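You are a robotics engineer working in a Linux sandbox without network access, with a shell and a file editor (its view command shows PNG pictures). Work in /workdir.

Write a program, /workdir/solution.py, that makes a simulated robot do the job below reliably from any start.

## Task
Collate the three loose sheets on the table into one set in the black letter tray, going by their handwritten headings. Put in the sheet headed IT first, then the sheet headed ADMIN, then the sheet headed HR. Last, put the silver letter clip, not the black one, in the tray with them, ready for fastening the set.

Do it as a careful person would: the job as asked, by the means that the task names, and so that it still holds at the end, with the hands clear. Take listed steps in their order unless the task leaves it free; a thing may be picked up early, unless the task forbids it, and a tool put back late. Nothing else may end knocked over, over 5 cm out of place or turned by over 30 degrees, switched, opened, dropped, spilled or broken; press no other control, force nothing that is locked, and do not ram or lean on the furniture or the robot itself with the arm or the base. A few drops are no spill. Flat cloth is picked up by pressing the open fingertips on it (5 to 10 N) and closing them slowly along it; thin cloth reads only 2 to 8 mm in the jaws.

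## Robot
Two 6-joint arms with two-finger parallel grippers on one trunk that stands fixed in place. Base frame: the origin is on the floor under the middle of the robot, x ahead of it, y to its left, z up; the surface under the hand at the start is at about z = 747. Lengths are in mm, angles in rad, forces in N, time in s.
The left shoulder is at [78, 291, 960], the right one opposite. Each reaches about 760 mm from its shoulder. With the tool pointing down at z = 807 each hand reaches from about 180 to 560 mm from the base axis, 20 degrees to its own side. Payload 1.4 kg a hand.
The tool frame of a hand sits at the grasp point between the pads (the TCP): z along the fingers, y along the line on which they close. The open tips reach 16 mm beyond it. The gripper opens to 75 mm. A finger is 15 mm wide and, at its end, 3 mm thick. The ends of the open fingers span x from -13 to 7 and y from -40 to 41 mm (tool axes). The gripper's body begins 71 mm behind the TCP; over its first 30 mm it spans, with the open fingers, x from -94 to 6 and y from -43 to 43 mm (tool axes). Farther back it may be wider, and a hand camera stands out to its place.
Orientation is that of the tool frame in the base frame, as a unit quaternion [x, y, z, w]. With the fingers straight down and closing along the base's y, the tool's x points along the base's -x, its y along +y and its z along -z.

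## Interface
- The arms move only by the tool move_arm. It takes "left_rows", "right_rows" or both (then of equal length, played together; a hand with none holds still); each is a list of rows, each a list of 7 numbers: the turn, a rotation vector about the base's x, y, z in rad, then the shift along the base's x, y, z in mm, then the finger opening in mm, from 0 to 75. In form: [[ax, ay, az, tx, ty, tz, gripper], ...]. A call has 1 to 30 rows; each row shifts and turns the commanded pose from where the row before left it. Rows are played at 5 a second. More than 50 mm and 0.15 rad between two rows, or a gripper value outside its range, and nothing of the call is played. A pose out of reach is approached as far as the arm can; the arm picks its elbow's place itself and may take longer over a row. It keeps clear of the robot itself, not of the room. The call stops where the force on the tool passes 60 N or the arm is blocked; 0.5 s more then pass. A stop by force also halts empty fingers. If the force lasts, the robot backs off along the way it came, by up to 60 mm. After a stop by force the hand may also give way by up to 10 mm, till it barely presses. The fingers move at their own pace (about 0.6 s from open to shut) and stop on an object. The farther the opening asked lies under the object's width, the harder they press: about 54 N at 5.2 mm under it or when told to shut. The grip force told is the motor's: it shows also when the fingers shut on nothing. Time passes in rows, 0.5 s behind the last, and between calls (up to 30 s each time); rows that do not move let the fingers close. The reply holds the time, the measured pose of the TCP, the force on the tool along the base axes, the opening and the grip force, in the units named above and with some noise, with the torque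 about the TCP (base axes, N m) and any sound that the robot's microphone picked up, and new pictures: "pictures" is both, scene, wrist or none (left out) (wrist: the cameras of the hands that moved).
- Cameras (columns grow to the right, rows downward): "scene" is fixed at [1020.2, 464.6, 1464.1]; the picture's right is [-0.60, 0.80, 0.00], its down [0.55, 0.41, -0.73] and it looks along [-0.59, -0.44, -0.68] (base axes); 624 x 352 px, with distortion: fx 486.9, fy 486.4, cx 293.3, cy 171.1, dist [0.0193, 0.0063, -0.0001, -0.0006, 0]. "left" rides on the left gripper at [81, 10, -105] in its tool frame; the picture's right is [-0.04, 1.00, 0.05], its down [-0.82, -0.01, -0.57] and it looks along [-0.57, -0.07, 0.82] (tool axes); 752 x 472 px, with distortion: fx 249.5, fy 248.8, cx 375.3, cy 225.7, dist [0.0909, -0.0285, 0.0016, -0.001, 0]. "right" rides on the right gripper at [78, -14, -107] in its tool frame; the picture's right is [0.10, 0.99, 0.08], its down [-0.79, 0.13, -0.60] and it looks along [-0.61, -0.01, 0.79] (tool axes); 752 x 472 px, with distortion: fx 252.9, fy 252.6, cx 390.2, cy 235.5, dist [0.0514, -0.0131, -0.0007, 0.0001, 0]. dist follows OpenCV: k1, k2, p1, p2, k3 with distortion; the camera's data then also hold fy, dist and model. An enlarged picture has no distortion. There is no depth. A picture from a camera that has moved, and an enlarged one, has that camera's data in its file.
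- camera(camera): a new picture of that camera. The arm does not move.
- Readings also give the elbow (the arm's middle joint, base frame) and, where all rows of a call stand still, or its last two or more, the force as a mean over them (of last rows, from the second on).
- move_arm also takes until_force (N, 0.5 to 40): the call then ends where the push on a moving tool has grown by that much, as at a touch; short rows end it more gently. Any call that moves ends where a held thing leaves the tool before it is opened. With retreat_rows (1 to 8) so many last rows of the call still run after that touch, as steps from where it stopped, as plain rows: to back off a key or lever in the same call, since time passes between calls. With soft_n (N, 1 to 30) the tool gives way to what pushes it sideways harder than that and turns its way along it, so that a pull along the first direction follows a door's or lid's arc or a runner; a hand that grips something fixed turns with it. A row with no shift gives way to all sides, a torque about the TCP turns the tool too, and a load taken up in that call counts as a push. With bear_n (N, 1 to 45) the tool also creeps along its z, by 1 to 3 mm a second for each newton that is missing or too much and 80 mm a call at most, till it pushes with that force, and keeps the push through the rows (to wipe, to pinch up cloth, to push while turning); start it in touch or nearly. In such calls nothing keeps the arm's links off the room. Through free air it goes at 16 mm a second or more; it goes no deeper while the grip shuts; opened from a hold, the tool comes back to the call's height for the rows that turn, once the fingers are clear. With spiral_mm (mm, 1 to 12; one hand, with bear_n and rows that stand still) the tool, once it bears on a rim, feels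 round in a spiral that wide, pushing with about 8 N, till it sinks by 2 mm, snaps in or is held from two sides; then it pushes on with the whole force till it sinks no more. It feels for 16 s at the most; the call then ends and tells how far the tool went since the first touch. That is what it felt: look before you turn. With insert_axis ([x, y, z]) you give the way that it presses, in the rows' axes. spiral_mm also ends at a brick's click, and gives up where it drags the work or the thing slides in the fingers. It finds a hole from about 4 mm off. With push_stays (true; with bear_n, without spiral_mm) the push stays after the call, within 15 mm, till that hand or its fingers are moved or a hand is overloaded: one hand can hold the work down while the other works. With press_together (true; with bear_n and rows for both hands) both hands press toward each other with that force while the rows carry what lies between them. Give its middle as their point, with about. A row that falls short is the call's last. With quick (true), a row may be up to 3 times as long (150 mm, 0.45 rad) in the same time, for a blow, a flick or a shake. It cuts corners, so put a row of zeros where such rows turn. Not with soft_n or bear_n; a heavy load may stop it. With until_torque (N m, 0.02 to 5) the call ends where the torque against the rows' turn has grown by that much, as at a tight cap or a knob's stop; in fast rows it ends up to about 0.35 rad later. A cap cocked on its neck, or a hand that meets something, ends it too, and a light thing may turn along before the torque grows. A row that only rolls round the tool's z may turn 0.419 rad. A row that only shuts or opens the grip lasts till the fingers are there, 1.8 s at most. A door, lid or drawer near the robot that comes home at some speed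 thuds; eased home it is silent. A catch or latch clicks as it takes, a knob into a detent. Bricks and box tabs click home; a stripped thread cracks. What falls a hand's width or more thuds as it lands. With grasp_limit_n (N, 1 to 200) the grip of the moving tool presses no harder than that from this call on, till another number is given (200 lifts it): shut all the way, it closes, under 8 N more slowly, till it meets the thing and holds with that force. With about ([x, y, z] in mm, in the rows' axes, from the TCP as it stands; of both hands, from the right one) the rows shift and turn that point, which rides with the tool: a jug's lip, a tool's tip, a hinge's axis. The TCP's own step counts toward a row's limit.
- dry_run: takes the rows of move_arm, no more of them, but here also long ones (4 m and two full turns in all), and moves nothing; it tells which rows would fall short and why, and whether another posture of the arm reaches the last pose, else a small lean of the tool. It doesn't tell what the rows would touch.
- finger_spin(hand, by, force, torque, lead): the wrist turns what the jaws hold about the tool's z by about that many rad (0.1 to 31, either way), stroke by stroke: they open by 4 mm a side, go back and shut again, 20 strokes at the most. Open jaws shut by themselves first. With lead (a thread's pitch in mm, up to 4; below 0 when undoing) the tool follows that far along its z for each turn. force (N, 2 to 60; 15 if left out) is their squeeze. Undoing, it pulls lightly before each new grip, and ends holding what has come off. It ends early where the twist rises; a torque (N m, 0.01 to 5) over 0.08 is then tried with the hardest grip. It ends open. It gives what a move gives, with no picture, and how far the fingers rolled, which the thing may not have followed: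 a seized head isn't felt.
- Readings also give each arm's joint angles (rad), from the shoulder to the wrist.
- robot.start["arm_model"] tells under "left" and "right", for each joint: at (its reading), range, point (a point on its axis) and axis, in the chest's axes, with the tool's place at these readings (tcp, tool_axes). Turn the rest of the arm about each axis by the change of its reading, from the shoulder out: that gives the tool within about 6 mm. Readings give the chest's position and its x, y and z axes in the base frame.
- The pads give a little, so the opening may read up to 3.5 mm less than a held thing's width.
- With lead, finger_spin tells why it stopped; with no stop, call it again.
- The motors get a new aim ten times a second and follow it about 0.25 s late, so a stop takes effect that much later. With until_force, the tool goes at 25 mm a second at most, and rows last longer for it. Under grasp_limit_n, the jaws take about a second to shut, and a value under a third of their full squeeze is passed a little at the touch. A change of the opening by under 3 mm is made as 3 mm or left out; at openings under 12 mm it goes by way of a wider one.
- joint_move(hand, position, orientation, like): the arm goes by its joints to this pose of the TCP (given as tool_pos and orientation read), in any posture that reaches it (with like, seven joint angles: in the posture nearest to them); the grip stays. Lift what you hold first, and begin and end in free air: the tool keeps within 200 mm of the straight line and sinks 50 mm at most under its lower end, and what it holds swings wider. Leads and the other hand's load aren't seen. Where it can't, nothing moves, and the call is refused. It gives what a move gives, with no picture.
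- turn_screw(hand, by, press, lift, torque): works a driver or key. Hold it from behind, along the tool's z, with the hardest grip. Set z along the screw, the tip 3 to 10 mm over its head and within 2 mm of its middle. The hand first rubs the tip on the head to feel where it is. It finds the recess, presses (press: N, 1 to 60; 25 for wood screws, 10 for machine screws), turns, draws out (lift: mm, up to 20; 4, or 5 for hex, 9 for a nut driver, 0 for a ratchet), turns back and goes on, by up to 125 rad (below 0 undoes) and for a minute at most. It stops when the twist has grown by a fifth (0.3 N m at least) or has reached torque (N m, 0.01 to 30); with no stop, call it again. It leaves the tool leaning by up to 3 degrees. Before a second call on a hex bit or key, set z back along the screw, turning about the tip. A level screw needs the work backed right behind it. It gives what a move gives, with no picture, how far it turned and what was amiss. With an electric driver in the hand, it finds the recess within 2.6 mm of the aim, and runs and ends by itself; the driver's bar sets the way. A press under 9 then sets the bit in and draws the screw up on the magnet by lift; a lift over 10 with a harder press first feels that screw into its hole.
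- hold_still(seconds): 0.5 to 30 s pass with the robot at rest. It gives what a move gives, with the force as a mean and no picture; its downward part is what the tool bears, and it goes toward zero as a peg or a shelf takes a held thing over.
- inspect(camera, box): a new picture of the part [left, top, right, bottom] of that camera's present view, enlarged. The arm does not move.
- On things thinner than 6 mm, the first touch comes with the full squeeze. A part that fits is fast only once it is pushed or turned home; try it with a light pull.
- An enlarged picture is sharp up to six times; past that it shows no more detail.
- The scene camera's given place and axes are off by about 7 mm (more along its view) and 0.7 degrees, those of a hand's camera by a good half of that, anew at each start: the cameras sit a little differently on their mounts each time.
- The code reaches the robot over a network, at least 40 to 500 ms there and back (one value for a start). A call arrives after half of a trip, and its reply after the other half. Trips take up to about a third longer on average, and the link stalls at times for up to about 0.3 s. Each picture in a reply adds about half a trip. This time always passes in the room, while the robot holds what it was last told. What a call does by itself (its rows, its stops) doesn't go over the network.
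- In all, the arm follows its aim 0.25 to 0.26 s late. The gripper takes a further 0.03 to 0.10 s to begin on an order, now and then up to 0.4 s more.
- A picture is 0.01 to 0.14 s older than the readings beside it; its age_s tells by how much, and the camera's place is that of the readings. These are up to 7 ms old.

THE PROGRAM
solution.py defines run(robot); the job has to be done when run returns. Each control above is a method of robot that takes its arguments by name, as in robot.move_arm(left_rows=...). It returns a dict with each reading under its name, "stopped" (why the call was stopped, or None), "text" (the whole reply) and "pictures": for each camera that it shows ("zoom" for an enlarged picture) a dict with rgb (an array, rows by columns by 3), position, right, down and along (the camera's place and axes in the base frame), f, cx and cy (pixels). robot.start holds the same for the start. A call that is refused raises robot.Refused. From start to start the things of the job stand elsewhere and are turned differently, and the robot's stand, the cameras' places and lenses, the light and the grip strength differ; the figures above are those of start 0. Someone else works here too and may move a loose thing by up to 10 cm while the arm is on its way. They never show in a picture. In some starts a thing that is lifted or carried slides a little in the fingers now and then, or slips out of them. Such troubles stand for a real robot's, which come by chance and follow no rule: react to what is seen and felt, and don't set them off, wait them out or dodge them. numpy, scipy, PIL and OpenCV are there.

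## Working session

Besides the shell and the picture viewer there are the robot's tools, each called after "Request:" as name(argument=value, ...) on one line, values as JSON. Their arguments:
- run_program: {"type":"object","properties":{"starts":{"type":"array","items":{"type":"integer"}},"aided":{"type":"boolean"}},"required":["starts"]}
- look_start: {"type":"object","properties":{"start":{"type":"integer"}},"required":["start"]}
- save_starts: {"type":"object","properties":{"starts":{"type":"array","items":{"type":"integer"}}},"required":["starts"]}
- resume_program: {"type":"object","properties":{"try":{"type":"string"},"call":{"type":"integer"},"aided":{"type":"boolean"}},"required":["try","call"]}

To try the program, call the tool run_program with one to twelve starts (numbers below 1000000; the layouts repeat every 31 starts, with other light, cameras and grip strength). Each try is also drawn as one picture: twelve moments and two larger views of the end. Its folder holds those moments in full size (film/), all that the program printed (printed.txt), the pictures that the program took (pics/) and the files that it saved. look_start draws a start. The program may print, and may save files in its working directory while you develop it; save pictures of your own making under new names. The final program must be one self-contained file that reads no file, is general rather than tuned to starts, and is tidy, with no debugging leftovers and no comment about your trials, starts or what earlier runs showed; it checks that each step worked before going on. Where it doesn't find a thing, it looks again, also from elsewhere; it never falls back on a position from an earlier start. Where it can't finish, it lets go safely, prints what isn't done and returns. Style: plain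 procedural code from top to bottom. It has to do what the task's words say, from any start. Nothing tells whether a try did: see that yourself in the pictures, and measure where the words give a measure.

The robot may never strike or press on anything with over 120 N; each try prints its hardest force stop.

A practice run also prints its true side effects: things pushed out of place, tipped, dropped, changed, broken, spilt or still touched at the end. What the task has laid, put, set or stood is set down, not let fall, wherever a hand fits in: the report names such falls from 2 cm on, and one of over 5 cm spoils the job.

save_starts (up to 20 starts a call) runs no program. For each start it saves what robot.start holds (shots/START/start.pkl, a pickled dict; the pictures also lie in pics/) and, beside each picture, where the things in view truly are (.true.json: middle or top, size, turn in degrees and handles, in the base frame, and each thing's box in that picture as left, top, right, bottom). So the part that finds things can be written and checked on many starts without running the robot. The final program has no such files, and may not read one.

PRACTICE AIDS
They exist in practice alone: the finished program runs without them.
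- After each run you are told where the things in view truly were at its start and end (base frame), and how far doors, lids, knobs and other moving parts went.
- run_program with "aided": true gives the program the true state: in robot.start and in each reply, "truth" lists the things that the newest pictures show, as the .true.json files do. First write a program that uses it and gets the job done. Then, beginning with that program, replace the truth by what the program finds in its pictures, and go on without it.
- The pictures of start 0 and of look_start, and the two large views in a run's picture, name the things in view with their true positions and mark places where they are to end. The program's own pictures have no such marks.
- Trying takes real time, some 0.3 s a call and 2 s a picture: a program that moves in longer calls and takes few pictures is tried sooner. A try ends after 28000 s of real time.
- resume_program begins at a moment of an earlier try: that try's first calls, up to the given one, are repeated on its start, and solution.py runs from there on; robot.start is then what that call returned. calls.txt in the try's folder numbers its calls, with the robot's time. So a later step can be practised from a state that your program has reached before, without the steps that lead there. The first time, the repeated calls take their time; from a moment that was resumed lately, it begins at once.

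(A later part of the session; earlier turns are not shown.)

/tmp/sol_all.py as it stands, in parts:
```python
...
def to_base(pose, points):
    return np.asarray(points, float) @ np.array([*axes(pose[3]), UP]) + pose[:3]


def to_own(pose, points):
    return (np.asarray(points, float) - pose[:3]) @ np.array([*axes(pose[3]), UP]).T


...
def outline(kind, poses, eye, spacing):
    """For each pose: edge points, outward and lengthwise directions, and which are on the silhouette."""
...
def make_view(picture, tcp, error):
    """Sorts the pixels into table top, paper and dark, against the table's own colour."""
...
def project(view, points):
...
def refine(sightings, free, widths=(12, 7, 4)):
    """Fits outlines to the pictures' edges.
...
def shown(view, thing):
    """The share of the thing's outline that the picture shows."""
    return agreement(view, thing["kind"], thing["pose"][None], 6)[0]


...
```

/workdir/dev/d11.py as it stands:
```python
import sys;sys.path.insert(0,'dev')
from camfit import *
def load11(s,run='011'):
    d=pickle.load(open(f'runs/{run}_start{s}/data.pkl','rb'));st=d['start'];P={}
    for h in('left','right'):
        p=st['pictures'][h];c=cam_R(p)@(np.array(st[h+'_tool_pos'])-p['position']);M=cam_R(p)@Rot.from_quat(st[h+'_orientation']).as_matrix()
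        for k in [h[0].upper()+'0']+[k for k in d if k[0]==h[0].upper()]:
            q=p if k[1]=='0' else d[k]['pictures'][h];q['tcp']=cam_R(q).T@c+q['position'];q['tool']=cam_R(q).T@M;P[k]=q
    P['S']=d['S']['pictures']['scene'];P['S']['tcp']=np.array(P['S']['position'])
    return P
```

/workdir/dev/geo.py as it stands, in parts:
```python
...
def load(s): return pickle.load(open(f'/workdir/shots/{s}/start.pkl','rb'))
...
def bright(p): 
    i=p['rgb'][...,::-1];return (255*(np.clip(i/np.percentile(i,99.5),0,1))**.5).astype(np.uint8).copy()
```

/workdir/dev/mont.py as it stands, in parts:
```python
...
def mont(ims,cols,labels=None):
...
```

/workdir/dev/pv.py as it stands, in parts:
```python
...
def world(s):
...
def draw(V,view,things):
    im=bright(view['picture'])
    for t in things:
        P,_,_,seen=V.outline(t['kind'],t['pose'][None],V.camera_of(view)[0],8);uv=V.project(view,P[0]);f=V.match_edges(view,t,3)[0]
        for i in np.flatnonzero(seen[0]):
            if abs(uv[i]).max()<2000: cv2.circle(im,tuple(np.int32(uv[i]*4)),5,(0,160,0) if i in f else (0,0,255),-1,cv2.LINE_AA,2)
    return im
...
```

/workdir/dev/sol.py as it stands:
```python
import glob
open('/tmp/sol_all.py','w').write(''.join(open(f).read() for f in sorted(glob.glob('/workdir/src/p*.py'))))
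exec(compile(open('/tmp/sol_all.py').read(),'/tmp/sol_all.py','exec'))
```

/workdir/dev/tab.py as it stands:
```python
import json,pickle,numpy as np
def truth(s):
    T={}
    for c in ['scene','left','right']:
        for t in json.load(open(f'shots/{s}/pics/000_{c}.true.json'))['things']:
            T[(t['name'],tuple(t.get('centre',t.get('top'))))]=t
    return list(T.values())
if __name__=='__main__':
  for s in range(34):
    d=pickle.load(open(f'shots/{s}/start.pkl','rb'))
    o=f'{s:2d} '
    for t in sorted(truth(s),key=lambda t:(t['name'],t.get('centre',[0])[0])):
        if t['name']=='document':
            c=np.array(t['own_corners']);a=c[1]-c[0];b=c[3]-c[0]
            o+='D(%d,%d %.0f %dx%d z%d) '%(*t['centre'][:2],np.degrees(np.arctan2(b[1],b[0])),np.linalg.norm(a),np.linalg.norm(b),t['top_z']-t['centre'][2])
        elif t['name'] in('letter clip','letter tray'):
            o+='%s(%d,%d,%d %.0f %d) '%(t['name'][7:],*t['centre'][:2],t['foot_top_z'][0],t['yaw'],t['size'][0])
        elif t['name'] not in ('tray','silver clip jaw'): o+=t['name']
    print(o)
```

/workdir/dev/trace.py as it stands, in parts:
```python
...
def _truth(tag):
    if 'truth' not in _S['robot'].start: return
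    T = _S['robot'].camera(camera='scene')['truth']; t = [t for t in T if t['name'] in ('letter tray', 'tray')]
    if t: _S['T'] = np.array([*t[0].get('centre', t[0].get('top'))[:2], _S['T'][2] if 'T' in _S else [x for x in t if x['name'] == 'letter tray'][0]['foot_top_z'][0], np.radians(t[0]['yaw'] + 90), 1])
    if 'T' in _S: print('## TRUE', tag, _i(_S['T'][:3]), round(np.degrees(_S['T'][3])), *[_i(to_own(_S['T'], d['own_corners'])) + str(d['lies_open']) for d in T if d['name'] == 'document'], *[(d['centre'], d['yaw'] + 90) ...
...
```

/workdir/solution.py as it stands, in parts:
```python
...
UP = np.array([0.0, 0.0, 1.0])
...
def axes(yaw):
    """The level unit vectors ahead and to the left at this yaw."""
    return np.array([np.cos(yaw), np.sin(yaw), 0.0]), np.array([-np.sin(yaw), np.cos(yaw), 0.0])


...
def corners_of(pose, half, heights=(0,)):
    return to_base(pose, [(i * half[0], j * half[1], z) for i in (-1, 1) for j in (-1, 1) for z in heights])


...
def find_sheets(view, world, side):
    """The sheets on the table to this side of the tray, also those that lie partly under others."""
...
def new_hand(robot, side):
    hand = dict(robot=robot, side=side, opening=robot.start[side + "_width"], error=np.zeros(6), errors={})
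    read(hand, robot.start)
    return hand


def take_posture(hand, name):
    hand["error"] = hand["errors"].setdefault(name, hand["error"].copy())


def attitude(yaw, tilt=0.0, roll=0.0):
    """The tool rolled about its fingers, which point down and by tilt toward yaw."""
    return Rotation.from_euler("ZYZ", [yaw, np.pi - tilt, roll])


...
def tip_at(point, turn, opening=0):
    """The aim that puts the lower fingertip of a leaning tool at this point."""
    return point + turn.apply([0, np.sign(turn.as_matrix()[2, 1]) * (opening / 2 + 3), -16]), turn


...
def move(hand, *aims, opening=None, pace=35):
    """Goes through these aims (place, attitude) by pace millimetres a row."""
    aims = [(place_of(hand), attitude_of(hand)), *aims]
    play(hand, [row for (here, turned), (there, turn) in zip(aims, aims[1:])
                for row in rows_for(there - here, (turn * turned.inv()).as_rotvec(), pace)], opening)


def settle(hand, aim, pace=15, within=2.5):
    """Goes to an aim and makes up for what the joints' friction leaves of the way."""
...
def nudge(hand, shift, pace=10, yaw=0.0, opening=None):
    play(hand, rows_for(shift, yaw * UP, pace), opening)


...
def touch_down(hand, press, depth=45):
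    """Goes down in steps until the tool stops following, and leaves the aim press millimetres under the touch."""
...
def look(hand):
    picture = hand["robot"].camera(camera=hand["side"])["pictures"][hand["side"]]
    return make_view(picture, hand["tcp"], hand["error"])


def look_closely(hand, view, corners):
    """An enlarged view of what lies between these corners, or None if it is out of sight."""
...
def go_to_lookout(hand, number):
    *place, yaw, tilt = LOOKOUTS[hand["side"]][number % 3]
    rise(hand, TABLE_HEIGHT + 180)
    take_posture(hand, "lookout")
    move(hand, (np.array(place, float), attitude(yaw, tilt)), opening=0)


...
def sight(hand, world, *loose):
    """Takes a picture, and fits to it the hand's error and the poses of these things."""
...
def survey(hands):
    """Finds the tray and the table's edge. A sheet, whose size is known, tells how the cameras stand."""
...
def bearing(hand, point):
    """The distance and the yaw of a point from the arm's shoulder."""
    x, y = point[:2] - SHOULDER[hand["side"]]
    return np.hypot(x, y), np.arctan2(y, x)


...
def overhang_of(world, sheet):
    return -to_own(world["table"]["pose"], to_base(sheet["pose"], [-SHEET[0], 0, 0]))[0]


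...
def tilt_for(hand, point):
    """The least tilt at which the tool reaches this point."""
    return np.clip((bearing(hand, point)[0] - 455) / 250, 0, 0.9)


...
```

View /workdir/runs/013_start19/film.png

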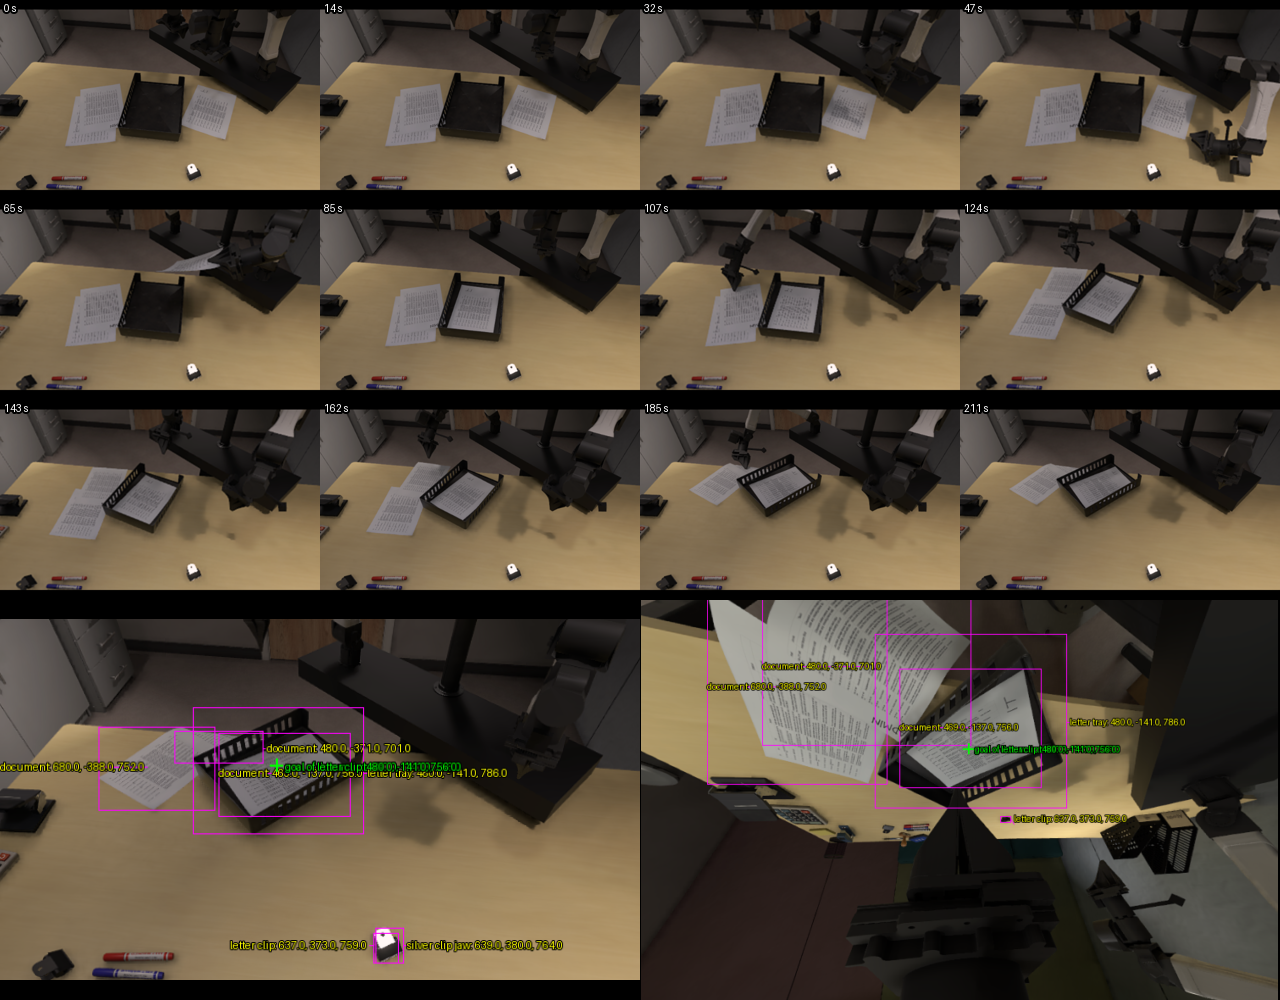

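```bash
cd /workdir && cat > /tmp/c.py <<'E'
import sys;sys.path.insert(0,'dev')
from pv import *
import sol as V,os
for s in sorted(map(int,os.listdir('shots'))):
    d=pickle.load(open(f'shots/{s}/start.pkl','rb'));p=d['pictures']['scene'];tray,S,table,clip=world(s)
    v=V.make_view(p,p['position'],np.zeros(6));E=dict(kind='sheet',pose=np.r_[V.to_base(tray['pose'],[-180,-300,0]),tray['pose'][3],1])
    def inside(t):
        uv=V.project(v,V.outline(t['kind'],t['pose'][None],np.array(p['position']),20)[0][0]);return ((uv>0)&(uv<[624,352])).all(1).mean()
    V.refine([(v,[tray,table]+S)],[(v['error'],np.zeros(6),np.array([.012]*3+[7]*3))])
    print(s,'in',*['%d'%(10*inside(t)) for t in [tray,*S,E,clip]],'shown',*['%.1f'%V.shown(v,t) for t in [tray,*S,table]],end=' | ' if s%2==0 else '\n')
E
python /tmp/c.py; cat > dev/sv.py <<'E'
import sys;sys.path.insert(0,'/workdir/dev')
from pv import *
import sol as V
def lv(run,n):
    d=pickle.load(open(f'/workdir/runs/{run}/view{int(n):03d}.pkl','rb'));return V.make_view(d['picture'],d['tcp'],d['error']),d
if __name__=='__main__':
    cols,W=int(sys.argv[1]),int(sys.argv[2]);ims=[];L=[]
    for a in sys.argv[3:]:
        if 'start' in a: run=a;continue
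        v,d=lv(run,a.rstrip('n'));im=draw(V,v,[] if a[-1]=='n' or d['tag']=='clip' else d['things']);s=W/max(im.shape[1],im.shape[0]*1.59)
        ims.append(cv2.resize(im,None,fx=s,fy=s,interpolation=cv2.INTER_AREA));L.append(f"{run} v{a} {d['tag']}")
    cv2.imwrite('/workdir/v/a.png',mont(ims,cols,L))
E
grep -v '^   [0-9]\|tray still' runs/013_start19/log.txt | cut -c1-260 | sed -n '14,36p'
```

```text
0 in 10 10 10 10 10 10 shown 1.0 0.9 0.6 0.5 1.0 | 1 in 10 10 8 7 10 10 shown 0.6 0.7 0.6 0.2 0.7
2 in 10 10 10 10 10 10 shown 1.0 0.5 0.5 0.5 0.9 | 3 in 10 10 10 10 10 10 shown 1.0 0.9 0.4 0.6 0.7
4 in 10 10 9 7 10 10 shown 0.5 0.7 0.6 0.3 0.9 | 5 in 10 10 10 10 10 10 shown 0.8 0.7 0.4 0.6 1.0
6 in 10 10 10 10 10 10 shown 1.0 0.8 0.5 0.6 1.0 | 7 in 10 10 8 6 10 10 shown 0.7 0.5 0.5 0.2 0.9
8 in 10 10 10 9 10 10 shown 0.8 0.6 0.5 0.5 1.0 | 9 in 10 10 9 7 10 10 shown 0.9 0.5 0.4 0.2 0.8
10 in 10 10 8 7 10 10 shown 0.8 0.6 0.5 0.2 0.9 | 11 in 10 10 10 10 10 10 shown 0.5 0.7 0.4 0.5 0.7
12 in 10 10 10 8 10 10 shown 0.9 0.4 0.5 0.4 0.9 | 13 in 10 10 10 9 10 10 shown 1.0 0.8 0.5 0.5 0.9
14 in 10 10 9 6 9 10 shown 0.9 0.4 0.5 0.2 0.7 | 15 in 10 10 8 6 10 10 shown 0.7 0.4 0.5 0.2 0.8
16 in 10 10 10 10 10 10 shown 1.0 0.5 0.3 0.5 0.3 | 17 in 10 10 9 7 10 10 shown 0.7 0.6 0.6 0.2 0.9
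18 in 10 10 9 7 10 10 shown 0.6 0.8 0.6 0.3 0.9 | 19 in 10 10 10 10 10 10 shown 0.9 0.9 0.4 0.6 0.9
20 in 10 10 9 6 10 10 shown 0.7 0.3 0.5 0.2 0.8 | 21 in 10 10 10 10 10 10 shown 0.9 0.5 0.5 0.6 1.0
22 in 10 10 10 10 10 10 shown 0.4 0.8 0.4 0.5 0.9 | 23 in 10 10 8 6 10 10 shown 0.9 0.5 0.5 0.2 0.8
24 in 10 10 10 8 10 10 shown 0.7 0.5 0.6 0.4 0.8 | 25 in 10 10 8 7 10 10 shown 0.7 0.7 0.5 0.2 0.8
26 in 10 10 8 6 10 10 shown 0.8 0.5 0.5 0.2 0.8 | 27 in 10 10 10 10 10 10 shown 0.8 0.7 0.5 0.5 1.0
28 in 10 10 9 7 10 10 shown 0.7 0.5 0.5 0.3 0.8 | 29 in 10 10 10 9 10 10 shown 1.0 0.4 0.5 0.5 0.9
30 in 10 10 8 6 10 10 shown 0.7 0.5 0.5 0.2 0.8 | 31 in 10 10 10 10 10 10 shown 0.9 1.0 0.5 0.6 1.0
32 in 10 10 9 6 10 10 shown 0.8 0.7 0.6 0.3 0.8 | 33 in 10 10 8 6 10 10 shown 0.7 0.5 0.5 0.2 0.9
34 in 10 10 10 10 10 10 shown 1.0 0.9 0.5 0.6 1.0 | 35 in 10 10 10 10 10 10 shown 1.0 0.6 0.6 0.6 0.9
36 in 10 10 8 6 10 10 shown 0.9 0.5 0.5 0.2 0.7 | 37 in 10 10 8 6 10 10 shown 0.6 0.6 0.6 0.2 0.8
38 in 10 10 9 7 10 10 shown 0.8 0.7 0.5 0.2 1.0 | 39 in 10 10 10 10 10 10 shown 0.6 0.9 0.4 0.6 1.0
## 21 clear_corner done cpu 10
## TRUE clear_corner [524,28,752] 40 [[-144,410,1],[-202,209,2],[83,126,4],[141,328,6]]1.0 [[-153,-217,1],[-81,-414,0],[198,-310,0],[123,-116,15]]1.0 [[-78,-215,0],[-27,-418,2],[262,-345,3],[209,-141,3]]1.0 ([637.0, 373.0, 759.0], 252.0)
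## 25 sight rehearse left v16 (-0.7 -0.6 -0.9|-1 3 -4) 0.54 0.00 0.12
## 28 sight scoop left v18 (-0.4 -2.3 0.7|0 0 3) 0.74 0.00 0.35 sheet(325,212,753 23.1)
## 41 scoop done sheet(325,212,753 23.1) hand [100,79,21] w 1.6
## TRUE scoop [524,28,752] 40 [[-146,407,9],[-202,205,2],[85,126,4],[137,322,34]]1.0 [[-153,-217,1],[-81,-414,0],[198,-310,0],[123,-116,15]]1.0 [[-78,-215,0],[-27,-418,2],[262,-345,3],[209,-141,3]]1.0 ([637.0, 373.0, 759.0], 252.0)
## 58 sight file_sheet left v23 (-1.2 0.5 -0.0|-4 -3 -3) 0.89 0.00
## 58 file_sheet done cpu 13
## TRUE file_sheet [524,28,752] 40 [[-146,114,6],[-156,-95,6],[141,-109,4],[150,101,10]]1.0 [[-153,-217,1],[-81,-414,0],[198,-310,0],[123,-116,15]]1.0 [[-78,-215,0],[-27,-418,2],[262,-345,3],[209,-141,3]]1.0 ([637.0, 373.0, 759.0], 252.0)
## 62 sight find_headed right v25 (-0.6 0.8 -2.6|7 9 1) 0.82 0.00
## sheets sheet(710,-155,753 60.8)0.46 sheet(770,-124,753 54.9)0.42
## heading v26 {'IT': 0.65, 'ADMIN': 0.75, 'HR': 0.69}
## heading v27 {'IT': 0.68, 'ADMIN': 0.46, 'HR': 0.59}
## 67 sight stand_by left v29 (-1.1 -1.1 -0.4|3 -6 1) 0.82 0.73 0.03 0.18
## 70 sight rehearse right v31 (0.2 2.0 -2.2|13 -4 1) 0.74 0.34 0.14 0.05
## 73 sight stroke right v33 (1.2 2.1 -2.3|8 0 -2) 0.00 0.20 0.26 0.41 sheet(707,-155,753 60.8)
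## 86 stroke done sheet(566,-329,753 42.1) hand [-64,-36,102] w 0.0
## TRUE stroke [514,-50,752] 22 [[-141,119,6],[-161,-89,6],[134,-119,4],[155,90,10]]1.0 [[-165,-211,1],[-96,-410,0],[184,-313,0],[114,-117,16]]1.0 [[30,-177,0],[96,-376,2],[378,-284,3],[312,-84,3]]1.0 ([637.0, 373.0, 759.0], 252.0)
## TRAY MOVED v34 tray(512,-49,753 22.0 s1.127) 0.76
## 90 sight take_at_edge right v35 (1.3 3.2 -3.3|0 14 1) 0.36 0.13 0.35 -0.07 sheet(572,-327,753 38.1)
## 95 take_at_edge done sheet(572,-327,753 38.1) hand [-125,1,7] w 0.0
## TRUE take_at_edge [514,-50,752] 22 [[-141,119,6],[-161,-89,6],[134,-119,4],[155,90,10]]1.0 [[-165,-211,1],[-96,-410,0],[184,-313,0],[114,-117,16]]1.0 [[30,-177,0],[96,-376,2],[378,-284,3],[312,-84,3]]1.0 ([637.0, 373.0, 759.0], 252.0)
setback: the sheet is not in the fingers
```

```bash
cd /workdir && grep -n 'heading\|setback' runs/013_start2/log.txt | cut -c1-120 | head -20; cat > /tmp/c.py <<'E'
import sys;sys.path.insert(0,'dev')
from sv import *
import glob
ims=[]
for run,n in(('013_start19',26),('013_start0',23)):
    v,d=lv(run,n);ims.append(cv2.resize(bright(v['picture']),(640,int(640*v['light'].shape[0]/v['light'].shape[1]))));print(v['light'].shape)
f=sorted(glob.glob('runs/013_start19/film/*'));print(f)
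cv2.imwrite('v/a.png',mont(ims,2))
E
python /tmp/c.py
```

```text
15:## heading v6 {'IT': 0.89, 'ADMIN': 0.51, 'HR': 0.61}
106:## heading v27 {'IT': 0.69, 'ADMIN': 0.48, 'HR': 0.56}
107:## heading v28 {'IT': 0.61, 'ADMIN': 0.7, 'HR': 0.72}
116:## heading v33 {'IT': 0.71, 'ADMIN': 0.48, 'HR': 0.55}
117:## heading v34 {'IT': 0.64, 'ADMIN': 0.76, 'HR': 0.71}
198:## heading v52 {'IT': 0.73, 'ADMIN': 0.45, 'HR': 0.57}
207:## heading v57 {'IT': 0.72, 'ADMIN': 0.47, 'HR': 0.61}
216:## heading v62 {'IT': 0.73, 'ADMIN': 0.49, 'HR': 0.55}
221:setback: no sheet headed HR is to be seen
226:## heading v67 {'IT': 0.73, 'ADMIN': 0.46, 'HR': 0.56}
235:## heading v72 {'IT': 0.71, 'ADMIN': 0.47, 'HR': 0.62}
244:## heading v77 {'IT': 0.72, 'ADMIN': 0.47, 'HR': 0.54}
249:setback: no sheet headed HR is to be seen
254:## heading v82 {'IT': 0.74, 'ADMIN': 0.47, 'HR': 0.57}
263:## heading v87 {'IT': 0.71, 'ADMIN': 0.47, 'HR': 0.61}
272:## heading v92 {'IT': 0.7, 'ADMIN': 0.46, 'HR': 0.54}
277:setback: no sheet headed HR is to be seen
283:    attempt(hands, world, file_sheet, heading)
290:    hand, sheet = find_headed(hands, world, heading)
293:    raise Setback(f"no sheet headed {heading} is to be seen")
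(472, 752)
(472, 752)
['runs/013_start19/film/00_0s.png', 'runs/013_start19/film/01_14s.png', 'runs/013_start19/film/02_32s.png', 'runs/013_start19/film/03_47s.png', 'runs/013_start19/film/04_65s.png', 'runs/013_start19/film/05_85s.png', 'runs/013_start19/film/06_107s.png', 'runs/013_start19/film/07_124s.png', 'runs/013_start19/film/08_143s.png', 'runs/013_start19/film/09_162s.png', 'runs/013_start19/film/10_185s.png', 'runs/013_start19/film/11_211s.png']
```

View /workdir/v/a.png

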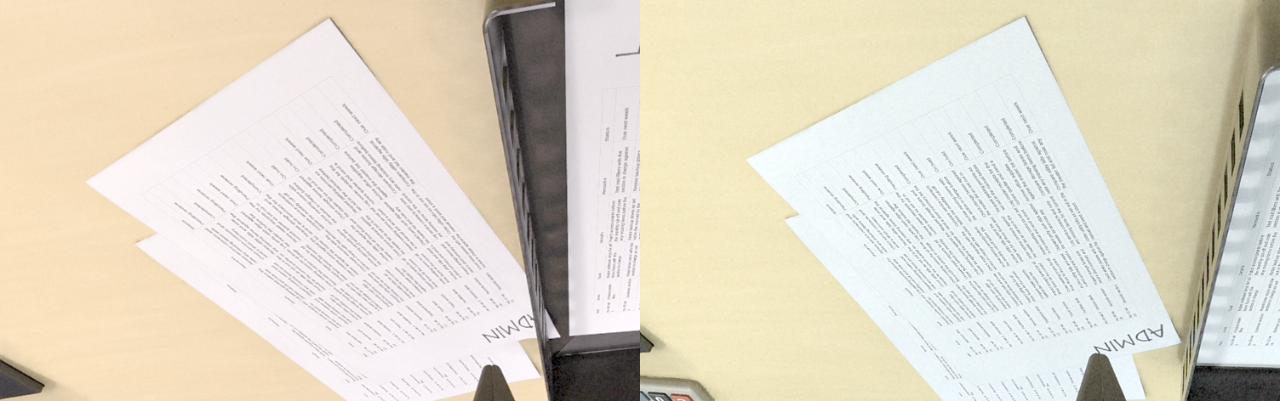

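```bash
cd /workdir && cat > /tmp/c.py <<'E'
import sys;sys.path.insert(0,'dev')
from pv import *
import sol as V
R=[]
for s in range(31):
    tray=world(s)[0]['pose'];D=sorted([t for t in truth(s) if t['name']=='document'],key=lambda t:t['centre'][0])
    f=lambda i,j:np.round(V.to_own(tray,D[i]['own_corners'][j])).astype(int).tolist()
    R.append((round(111*tray[4]),s,f(1,3),f(2,3),f(0,2)))
for r in sorted(R):print(*r)
E
python /tmp/c.py; grep '^##' runs/010_start25/log.txt | head -8 | cut -c1-200; grep -v '^   [0-9]\|tray still\|sight' runs/013_start2/log.txt | cut -c1-260 | sed -n '4,36p'
```

```text
111 0 [120, -119, 0] [208, -143, 4] [85, 128, 0]
111 11 [123, -128, 0] [208, -142, 4] [84, 128, 0]
111 13 [119, -119, 0] [208, -144, 4] [85, 128, 0]
111 17 [118, -118, 0] [209, -142, 4] [84, 129, 0]
114 3 [122, -114, 4] [209, -142, 4] [84, 128, 0]
114 18 [120, -115, 4] [209, -142, 3] [84, 129, 0]
114 24 [126, -113, 4] [209, -142, 4] [83, 129, 0]
115 4 [116, -116, 4] [209, -143, 4] [86, 128, 0]
116 1 [118, -117, 5] [209, -142, 4] [85, 128, 1]
116 6 [118, -116, 5] [209, -140, 4] [83, 129, 1]
116 16 [117, -118, 4] [208, -143, 4] [85, 128, 0]
117 26 [119, -119, 4] [208, -144, 4] [84, 127, 0]
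119 23 [120, -113, 5] [209, -140, 4] [82, 130, 1]
120 10 [119, -113, 5] [209, -142, 4] [84, 129, 0]
121 7 [117, -117, 6] [208, -144, 4] [85, 127, 0]
121 28 [134, -117, 4] [208, -142, 3] [84, 129, 0]
122 5 [120, -116, 4] [209, -140, 3] [83, 129, 0]
122 27 [118, -116, 4] [209, -143, 4] [85, 128, 0]
123 20 [119, -115, 4] [209, -141, 4] [83, 130, 0]
125 15 [118, -119, 6] [210, -141, 4] [83, 126, 5]
126 8 [120, -117, 14] [208, -144, 4] [84, 128, 5]
126 19 [123, -116, 15] [209, -141, 3] [83, 126, 4]
126 21 [123, -116, 17] [209, -142, 4] [83, 127, 5]
127 14 [119, -116, 14] [209, -141, 4] [82, 129, 5]
127 29 [140, -117, 7] [209, -141, 3] [83, 128, 4]
128 25 [119, -115, 6] [208, -144, 4] [84, 129, 5]
129 2 [121, -114, 5] [210, -142, 3] [85, 125, 5]
129 12 [118, -114, 7] [209, -141, 4] [88, 127, 6]
129 22 [119, -114, 6] [209, -142, 3] [83, 130, 4]
130 9 [117, -116, 7] [208, -144, 4] [86, 125, 6]
130 30 [118, -115, 6] [208, -142, 4] [85, 126, 6]
## before [-287, -214, 217] [[-153,-231,2],[-72,-424,0],[201,-308,1],[119,-115,6]] [[-81,-213,0],[-32,-417,2],[256,-348,4],[208,-144,4]]
## over -169.24800914592896 23.05251357479901
## plan [218.2  80.  -10.    2.3  52. ]
## before [-263, -301, 105] [[-362,-216,-7],[-289,-413,0],[-12,-310,1],[-84,-113,6]] [[-289,-203,0],[-249,-409,2],[42,-352,4],[2,-146,4]]
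## over 43.622543657035294 20.367812564673667
## gripped [-302, -306, 17] [[-360,-218,14],[-287,-413,22],[-11,-309,1],[-87,-114,6]] [[-289,-203,1],[-249,-409,2],[43,-351,4],[2,-146,4]]
## grip in sheet -122.7637773695669 -0.5243719628391669
## lift [-190, -263, 267] [[-229,-171,295],[-166,-364,285],[33,-263,92],[-108,-119,38]] [[-289,-203,1],[-249,-409,2],[43,-351,3],[2,-146,4]]
## 8 survey done cpu 4
## TRUE survey [496,59,756] 40 [[-141,409,1],[-200,208,2],[85,125,5],[143,326,6]]1.0 [[-153,-231,1],[-70,-424,0],[203,-307,0],[121,-114,5]]1.0 [[-78,-215,0],[-27,-418,1],[261,-346,3],[210,-142,3]]1.0 ([428.0, 446.0, 763.0], 88.0)
## sheets sheet(309,246,758 21.7)0.81
## heading v6 {'IT': 0.89, 'ADMIN': 0.51, 'HR': 0.61}
## clips v11 clip(440,442,758 85.6)fit0.62 shine0.61
## clips v14 clip(572,558,758 -17.2)fit0.32 shine0.29 clip(442,442,758 86.7)fit0.64 shine0.60 clip(348,576,758 -174.8)fit0.32 shine0.38
## clips v15 clip(440,440,758 85.3)fit0.68 shine0.82
## 38 take_clip done clip(440,442,758 85.6) hand [-12,-1,13] w 49.0
## TRUE take_clip [496,59,756] 40 [[-141,409,1],[-200,208,2],[85,125,5],[143,326,6]]1.0 [[-153,-231,1],[-70,-424,0],[203,-307,0],[121,-114,5]]1.0 [[-78,-215,0],[-27,-418,1],[261,-346,3],[210,-142,3]]1.0 ([428.0, 446.0, 763.0], 88.0)
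## 57 clear_corner done cpu 12
## TRUE clear_corner [496,59,756] 40 [[-141,409,1],[-200,208,2],[85,125,5],[143,326,6]]1.0 [[-153,-231,1],[-70,-424,0],[203,-307,0],[121,-114,5]]1.0 [[-78,-215,0],[-27,-418,1],[261,-346,3],[210,-142,3]]1.0 ([511.0, 481.0, 763.0], 88.0)
## 75 scoop done sheet(306,244,758 21.9) hand [98,79,27] w 1.5
## TRUE scoop [496,59,756] 40 [[-143,408,7],[-202,207,2],[83,124,6],[138,319,31]]1.0 [[-153,-231,1],[-70,-424,0],[203,-307,0],[121,-114,5]]1.0 [[-78,-215,0],[-27,-418,1],[261,-346,3],[210,-142,3]]1.0 ([511.0, 481.0, 763.0], 88.0)
## 92 file_sheet done cpu 16
## TRUE file_sheet [496,59,756] 40 [[-154,109,6],[-164,-100,6],[132,-116,4],[142,93,10]]1.0 [[-153,-231,1],[-70,-424,0],[203,-307,0],[121,-114,5]]1.0 [[-78,-215,0],[-27,-418,1],[261,-346,3],[210,-142,3]]1.0 ([511.0, 481.0, 763.0], 88.0)
## sheets sheet(739,-111,758 53.1)0.53 sheet(681,-143,758 61.7)0.38
## heading v27 {'IT': 0.69, 'ADMIN': 0.48, 'HR': 0.56}
## heading v28 {'IT': 0.61, 'ADMIN': 0.7, 'HR': 0.72}
## sheets
## sheets sheet(739,-112,758 52.9)0.52 sheet(681,-143,758 61.7)0.34
## heading v33 {'IT': 0.71, 'ADMIN': 0.48, 'HR': 0.55}
## heading v34 {'IT': 0.64, 'ADMIN': 0.76, 'HR': 0.71}
## 132 stroke done sheet(545,-253,758 59.7) hand [-131,-39,94] w 0.0
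## TRUE stroke [496,59,756] 40 [[-154,109,6],[-164,-100,6],[132,-116,4],[142,93,10]]1.0 [[-332,-226,0],[-254,-421,0],[22,-310,0],[-57,-115,5]]1.0 [[-78,-215,0],[-27,-418,2],[261,-346,3],[210,-142,3]]1.0 ([511.0, 481.0, 763.0], 88.0)
## 151 stroke done sheet(499,-293,758 58.9) hand [-43,-39,98] w 0.0
## TRUE stroke [496,59,756] 40 [[-154,109,6],[-164,-100,6],[132,-116,4],[142,93,10]]1.0 [[-367,-223,-16],[-293,-419,-2],[-17,-311,0],[-93,-115,5]]1.0 [[-78,-215,0],[-27,-418,2],[261,-346,3],[210,-142,3]]1.0 ([511.0, 481.0, 763.0], 88.0)
## 162 take_at_edge done sheet(513,-274,758 59.7) hand [-126,0,7] w 1.5
## TRUE take_at_edge [496,59,756] 40 [[-154,109,6],[-164,-100,6],[132,-116,4],[142,93,10]]1.0 [[-366,-222,17],[-293,-418,10],[-17,-311,0],[-93,-115,5]]1.0 [[-78,-215,0],[-27,-418,2],[261,-346,3],[210,-142,3]]1.0 ([511.0, 481.0, 763.0], 88.0)
## TRAY MOVED v45 tray(499,38,758 39.6 s1.158) 0.71
## TRAY MOVED v46 tray(560,22,758 55.7 s1.158) 0.50
## 179 file_sheet done cpu 29
## TRUE file_sheet [563,30,756] 58 [[-152,109,5],[-162,-101,5],[135,-115,4],[145,94,7]]1.0 [[-151,115,6],[-150,-95,6],[146,-95,5],[146,115,7]]1.0 [[-145,-114,0],[-167,-322,2],[129,-353,3],[150,-144,3]]1.0 ([511.0, 481.0, 763.0], 88.0)
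## sheets sheet(743,-112,758 50.4)0.51
```

```bash
cd /workdir && grep '^##' runs/010_start3/log.txt | head -16 | cut -c1-170; echo; grep '^##' runs/010_start25/log.txt | sed -n '8,11p' | cut -c1-170; echo; for r in 009_start25 008_start15; do grep '^##' runs/$r/log.txt | sed -n '3,7p' | cut -c1-150; done; grep -A12 'stroke right v33' runs/013_start19/log.txt | cut -c1-150
```

```text
## before [-291, -193, 203] [[-154,-224,2],[-76,-419,0],[199,-309,1],[122,-114,4]] [[-78,-214,0],[-27,-418,2],[260,-345,3],[209,-142,4]]
## over -166.92626383899474 21.727115709171937
## plan [216.6  80.  -10.    1.9  52. ]
## before [-262, -295, 92] [[-366,-225,-10],[-290,-420,-1],[-13,-312,1],[-91,-116,4]] [[-290,-216,0],[-240,-420,2],[48,-348,3],[-3,-144,4]]
## over 45.63964363029186 21.56164946010537
## gripped [-306, -316, 14] [[-367,-225,8],[-288,-419,18],[-14,-311,1],[-92,-116,4]] [[-292,-216,0],[-240,-420,2],[48,-348,3],[-3,-144,4]]
## grip in sheet -125.70258851078066 -1.7100414291339863
## lift [-197, -274, 266] [[-248,-181,286],[-182,-379,273],[-73,-320,11],[-122,-117,35]] [[-291,-215,1],[-240,-420,2],[48,-348,3],[-3,-144,4]]

## lift [-190, -263, 267] [[-229,-171,295],[-166,-364,285],[33,-263,92],[-108,-119,38]] [[-289,-203,1],[-249,-409,2],[43,-351,3],[2,-146,4]]

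## grip tcp [86, 315, 14] NL,NR,FR,FL [[-152, 394, 26], [-204, 193, 2], [80, 131, 35], [135, 316, 29]] top 35.0 1.0
## lift tcp [112, 284, 294] NL,NR,FR,FL [[-71, 376, 155], [-91, 182, 81], [120, 100, 268], [156, 301, 302]] top 305.0 0.76
## hang tcp [97, 202, 363] NL,NR,FR,FL [[-78, 303, 216], [-102, 109, 141], [99, 21, 335], [142, 220, 367]] top 371.0 0.73
## at tcp [-41, -86, 371] NL,NR,FR,FL [[-210, 6, 203], [-227, -192, 137], [-29, -266, 339], [8, -65, 365]] top 366.0 0.73
## at tcp [-41, -88, 266] NL,NR,FR,FL [[-203, 5, 93], [-225, -194, 31], [-30, -268, 237], [8, -66, 261]] top 261.0 0.71
## in2 c [287.0, 274.0, 741.0] top 757.0 open 1.0 [[105, 281, 742], [219, 105, 742], [468, 267, 745], [354, 441, 757]]
## in3 c [287.0, 274.0, 742.0] top 768.0 open 1.0 [[105, 281, 742], [220, 105, 742], [468, 267, 745], [354, 439, 768]]
## lift c [273.0, 311.0, 779.0] top 867.0 open 0.84 [[104, 360, 796], [174, 175, 741], [450, 283, 744], [357, 431, 861]]
## lift c [339.0, 407.0, 898.0] top 1015.0 open 0.26 [[163, 437, 928], [251, 400, 741], [515, 368, 871], [421, 475, 1015]]
## 73 sight stroke right v33 (1.2 2.1 -2.3|8 0 -2) 0.00 0.20 0.26 0.41 sheet(707,-155,753 60.8)
   74 file_sheet/take_at_edge/stroke/settle/move r [4,-6,-88] -> [ 670.8 -282.5  779.1] F [1,0,1] w 0.0  
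   75 ile_sheet/take_at_edge/stroke/touch_down/nudge r [0,0,-3] -> [ 670.2 -283.5  775.6] F [-4,2,2] w 0.0  
   76 ile_sheet/take_at_edge/stroke/touch_down/nudge r [0,0,-3] -> [ 669.9 -283.3  771.8] F [-5,1,2] w 0.0  
   77 ile_sheet/take_at_edge/stroke/touch_down/nudge r [0,0,-3] -> [ 670.6 -283.8  770.3] F [-4,1,2] w 0.0  
   78 ile_sheet/take_at_edge/stroke/touch_down/nudge r [0,0,-3] -> [ 671.5 -283.6  767.6] F [-6,1,2] w 0.0  
   79 ile_sheet/take_at_edge/stroke/touch_down/nudge r [0,0,-3] -> [ 673.4 -284.2  767.9] F [-2,0,2] w 0.0  
   80 ile_sheet/take_at_edge/stroke/touch_down/nudge r [0,0,-3] -> [ 674.9 -284.1  767.4] F [-4,2,3] w 0.0  
   81 ile_sheet/take_at_edge/stroke/touch_down/nudge r [0,0,-3] -> [ 676.4 -284.1  767.3] F [-6,1,4] w 0.0  
   82 ile_sheet/take_at_edge/stroke/touch_down/nudge r [0,0,-4] -> [ 678.5 -284.2  766.7] F [-8,1,5] w 0.0  
   83 file_sheet/take_at_edge/stroke/nudge r [-138,-119,0] -> [ 548.6 -396.1  766.3] F [5,1,0] w 0.0  
   84 file_sheet/take_at_edge/stroke/nudge r [4,3,25] -> [ 537.6 -398.3  769.5] F [3,1,-3] w 0.0  
   85 file_sheet/take_at_edge/stroke/nudge r [0,0,90] -> [ 535.  -398.2  856.9] F [0,0,-4] w 0.0  
```

```bash
cd /workdir
cat > dev/exp1.py <<'E'


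def run(robot):
    hands = {side: new_hand(robot, side) for side in ("left", "right")}
    L, R = hands["left"], hands["right"]
    L["other"], R["other"] = R, L
    world = survey(hands); tray = world["tray"]["pose"]; n, m = axes(tray[3])
    go_to_lookout(R, 1); view = sight(R, world)
    world["sheets"]["right"] = find_sheets(view, world, "right")
    sheet = max(world["sheets"]["right"], key=lambda s: overhang_of(world, s))
    P = to_base(tray, [-20, 30, 0]); A = attitude(bearing(L, P)[1], tilt_for(L, P))
    take_posture(L, "hold"); move(L, (P + 190 * UP, A)); sight(L, world); move(L, (P + 45 * UP, A))
    def zoom():
        v = look(L); look_closely(L, v, corners_of(np.r_[to_base(tray, [110, -120, 10]), tray[3:]], (55, 30), (0, 30)))
    zoom()
    Q = to_base(sheet["pose"], [20, 20, 0]); d, yaw = bearing(R, Q); B = attitude(yaw, max(.6, tilt_for(R, Q)))
    take_posture(R, "stroke"); move(R, tip_at(Q + 130 * UP, B)); sight(R, world)
    settle(R, tip_at(Q + 14 * UP, B), within=4); touch_down(R, 20)
    for i in range(3):
        nudge(R, -12 * m, pace=5); _truth("free pull")
    zoom()
    touch_down(L, 30)
    for i in range(4):
        nudge(R, -12 * m, pace=5); _truth("held pull")
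    zoom()
    nudge(R, 60 * UP); nudge(L, 60 * UP); _truth("end")
E
cat src/p*.py dev/exp1.py dev/trace.py > solution.py
```

```text
(no output)
```

Request:
run_program(starts=[2,3,19], aided=true)

```text
start 2: the program ran to its end; ended at 74 s after 68 calls; force stops 0; side effects: none; picture: runs/014_start2/film.png
truly, at the start (base frame, mm): document middle [303.0, 246.0, 756.0], its own corners [[125.0, 282.0, 757.0], [209.0, 90.0, 758.0], [481.0, 209.0, 761.0], [396.0, 401.0, 762.0]], 100% lying open; tray top [496.0, 59.0, 760.0], turned -50.0 degrees; document middle [688.0, -131.0, 757.0], its own corners [[527.0, -216.0, 757.0], [715.0, -311.0, 756.0], [849.0, -46.0, 756.0], [662.0, 49.0, 761.0]], 100% lying open; document middle [746.0, -97.0, 756.0], its own corners [[574.0, -156.0, 756.0], [744.0, -279.0, 757.0], [918.0, -38.0, 759.0], [748.0, 85.0, 759.0]], 100% lying open; letter clip middle [428.0, 446.0, 763.0], turned -2.0 degrees; silver clip jaw middle [428.0, 439.0, 768.0], turned to -0.0 degrees (shut 0.0, open 30.0); letter tray middle [496.0, 59.0, 791.0], turned -50.0 degrees
truly, at the end (base frame, mm): document middle [304.0, 245.0, 756.0], its own corners [[126.0, 283.0, 757.0], [209.0, 90.0, 758.0], [482.0, 208.0, 761.0], [398.0, 400.0, 762.0]], 100% lying open; tray top [497.0, 58.0, 760.0], turned -50.0 degrees; document middle [703.0, -127.0, 757.0], its own corners [[549.0, -224.0, 757.0], [743.0, -304.0, 756.0], [857.0, -30.0, 756.0], [663.0, 50.0, 764.0]], 100% lying open; document middle [758.0, -89.0, 756.0], its own corners [[591.0, -161.0, 756.0], [770.0, -270.0, 757.0], [925.0, -17.0, 759.0], [746.0, 93.0, 759.0]], 100% lying open; letter clip middle [428.0, 446.0, 763.0], turned -2.0 degrees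; letter tray middle [497.0, 58.0, 791.0], turned -50.0 degrees; silver clip jaw middle [428.0, 439.0, 768.0], turned to -0.0 degrees (shut 0.0, open 30.0); marker middle [965.0, 108.0, 763.0], turned 48.0 degrees; marker middle [994.0, 125.0, 763.0], turned 44.0 degrees; punch pins middle [992.0, -435.0, 797.0], slid to -0.0 (shut 0.0, open 8.0); clear key middle [1079.0, -299.0, 771.0], slid to -0.0 (shut 0.0, open 2.0); hole punch middle [1009.0, -418.0, 779.0], turned -46.0 degrees; punch lever middle [1016.0, -411.0, 821.0], turned to -0.0 degrees (shut 0.0, open 30.0); black clip jaw middle [1083.0, 15.0, 768.0], turned to -0.0 degrees (shut 0.0, open 30.0); one key middle [1100.0, -284.0, 771.0], slid to -0.0 (shut 0.0, open 2.0); marker cap middle [1038.0, 114.0, 762.0], turned 36.0 degrees
truly, parts that move: silver clip jaw turns from 0 (shut) to 30 (open) degrees: -0 at the start, -0 to -0 on the way, -0 at the end; black clip jaw turns from 0 (shut) to 30 (open) degrees: -0 at the start, -0 to -0 on the way, -0 at the end; clear key slides from 0 (shut) to 2 (open) mm: -0 at the start, -0 to -0 on the way, -0 at the end; punch pins slides from 0 (shut) to 8 (open) mm: -0 at the start, -0 to -0 on the way, -0 at the end; punch lever turns from 0 (shut) to 30 (open) degrees: -0 at the start, -0 to -0 on the way, -0 at the end; one key slides from 0 (shut) to 2 (open) mm: -0 at the start, -0 to -0 on the way, -0 at the end

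start 3: the program ran to its end; ended at 86 s after 64 calls; force stops 0; side effects: none; picture: runs/014_start3/film.png
truly, at the start (base frame, mm): document middle [303.0, 236.0, 758.0], its own corners [[123.0, 261.0, 759.0], [219.0, 74.0, 759.0], [483.0, 210.0, 757.0], [386.0, 397.0, 763.0]], 100% lying open; tray top [509.0, 59.0, 761.0], turned -47.0 degrees; document middle [707.0, -120.0, 758.0], its own corners [[549.0, -210.0, 759.0], [739.0, -299.0, 757.0], [865.0, -31.0, 758.0], [676.0, 59.0, 761.0]], 100% lying open; document middle [766.0, -83.0, 757.0], its own corners [[598.0, -151.0, 757.0], [774.0, -265.0, 759.0], [935.0, -16.0, 760.0], [759.0, 98.0, 761.0]], 100% lying open; letter clip middle [514.0, 383.0, 765.0], turned 63.0 degrees; silver clip jaw middle [520.0, 379.0, 770.0], turned to -0.0 degrees (shut 0.0, open 30.0); letter tray middle [509.0, 59.0, 788.0], turned -47.0 degrees
truly, at the end (base frame, mm): document middle [303.0, 236.0, 758.0], its own corners [[123.0, 261.0, 759.0], [219.0, 74.0, 759.0], [483.0, 210.0, 757.0], [386.0, 397.0, 763.0]], 100% lying open; tray top [510.0, 58.0, 761.0], turned -47.0 degrees; document middle [738.0, -130.0, 758.0], its own corners [[622.0, -270.0, 759.0], [832.0, -286.0, 757.0], [854.0, 10.0, 758.0], [645.0, 26.0, 761.0]], 100% lying open; document middle [781.0, -74.0, 757.0], its own corners [[647.0, -198.0, 757.0], [852.0, -241.0, 759.0], [914.0, 49.0, 760.0], [709.0, 93.0, 761.0]], 100% lying open; letter clip middle [514.0, 383.0, 765.0], turned 63.0 degrees; letter tray middle [510.0, 58.0, 788.0], turned -47.0 degrees; silver clip jaw middle [520.0, 379.0, 770.0], turned to -0.0 degrees (shut 0.0, open 30.0); marker middle [975.0, 133.0, 764.0], turned 51.0 degrees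; marker cap middle [1011.0, 102.0, 764.0], turned 50.0 degrees; marker middle [1002.0, 151.0, 764.0], turned 47.0 degrees; marker cap middle [1036.0, 118.0, 764.0], turned 46.0 degrees; black clip jaw middle [1097.0, 46.0, 770.0], turned to -0.0 degrees (shut 0.0, open 30.0); clear key middle [1109.0, -267.0, 772.0], slid to -0.0 (shut 0.0, open 2.0); letter clip middle [1104.0, 47.0, 765.0], turned -82.0 degrees; marker cap middle [1047.0, 143.0, 764.0], turned 39.0 degrees; punch pins middle [1030.0, -408.0, 799.0], slid to -0.0 (shut 0.0, open 8.0)
truly, parts that move: silver clip jaw turns from 0 (shut) to 30 (open) degrees: -0 at the start, -0 to -0 on the way, -0 at the end; black clip jaw turns from 0 (shut) to 30 (open) degrees: -0 at the start, -0 to -0 on the way, -0 at the end; clear key slides from 0 (shut) to 2 (open) mm: -0 at the start, -0 to -0 on the way, -0 at the end; punch pins slides from 0 (shut) to 8 (open) mm: -0 at the start, -0 to -0 on the way, -0 at the end

start 19: the program ran to its end; ended at 61 s after 63 calls; force stops 0; side effects: none; picture: runs/014_start19/film.png
truly, at the start (base frame, mm): document middle [328.0, 214.0, 752.0], its own corners [[150.0, 250.0, 753.0], [235.0, 58.0, 754.0], [506.0, 178.0, 756.0], [421.0, 370.0, 758.0]], 100% lying open; tray top [524.0, 28.0, 756.0], turned -50.0 degrees; document middle [710.0, -160.0, 753.0], its own corners [[546.0, -237.0, 753.0], [728.0, -341.0, 752.0], [875.0, -82.0, 752.0], [693.0, 18.0, 767.0]], 100% lying open; document middle [774.0, -128.0, 752.0], its own corners [[602.0, -187.0, 752.0], [772.0, -309.0, 754.0], [946.0, -68.0, 755.0], [775.0, 54.0, 755.0]], 100% lying open; letter clip middle [637.0, 373.0, 759.0], turned 162.0 degrees; letter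 tray middle [524.0, 28.0, 786.0], turned -50.0 degrees
truly, at the end (base frame, mm): document middle [340.0, 209.0, 752.0], its own corners [[164.0, 255.0, 753.0], [238.0, 58.0, 754.0], [516.0, 163.0, 756.0], [442.0, 359.0, 758.0]], 100% lying open; tray top [531.0, 16.0, 756.0], turned -52.0 degrees; document middle [745.0, -167.0, 753.0], its own corners [[598.0, -274.0, 753.0], [797.0, -341.0, 752.0], [892.0, -60.0, 752.0], [698.0, -7.0, 781.0]], 100% lying open; document middle [801.0, -123.0, 752.0], its own corners [[643.0, -214.0, 752.0], [834.0, -302.0, 754.0], [959.0, -33.0, 755.0], [768.0, 55.0, 755.0]], 100% lying open; letter clip middle [637.0, 373.0, 759.0], turned 162.0 degrees; letter tray middle [531.0, 16.0, 786.0], turned -52.0 degrees; silver clip jaw middle [639.0, 380.0, 764.0], turned to -0.0 degrees (shut 0.0, open 30.0); marker middle [993.0, 78.0, 759.0], turned 48.0 degrees; marker cap middle [1028.0, 45.0, 758.0], turned 48.0 degrees; punch pins middle [1021.0, -465.0, 793.0], slid to -0.0 (shut 0.0, open 8.0); clear key middle [1107.0, -329.0, 767.0], slid to -0.0 (shut 0.0, open 2.0); hole punch middle [1038.0, -448.0, 775.0], turned -46.0 degrees; punch lever middle [1044.0, -441.0, 817.0], turned to -0.0 degrees (shut 0.0, open 30.0); marker middle [1021.0, 95.0, 759.0], turned 44.0 degrees; marker cap middle [1054.0, 60.0, 758.0], turned 44.0 degrees; black clip jaw middle [1111.0, -15.0, 764.0], turned to -0.0 degrees (shut 0.0, open 30.0)
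truly, parts that move: silver clip jaw turns from 0 (shut) to 30 (open) degrees: -0 at the start, -0 to -0 on the way, -0 at the end; black clip jaw turns from 0 (shut) to 30 (open) degrees: -0 at the start, -0 to -0 on the way, -0 at the end; clear key slides from 0 (shut) to 2 (open) mm: -0 at the start, -0 to -0 on the way, -0 at the end; punch pins slides from 0 (shut) to 8 (open) mm: -0 at the start, -0 to -0 on the way, -0 at the end; punch lever turns from 0 (shut) to 30 (open) degrees: -0 at the start, -0 to -0 on the way, -0 at the end
```

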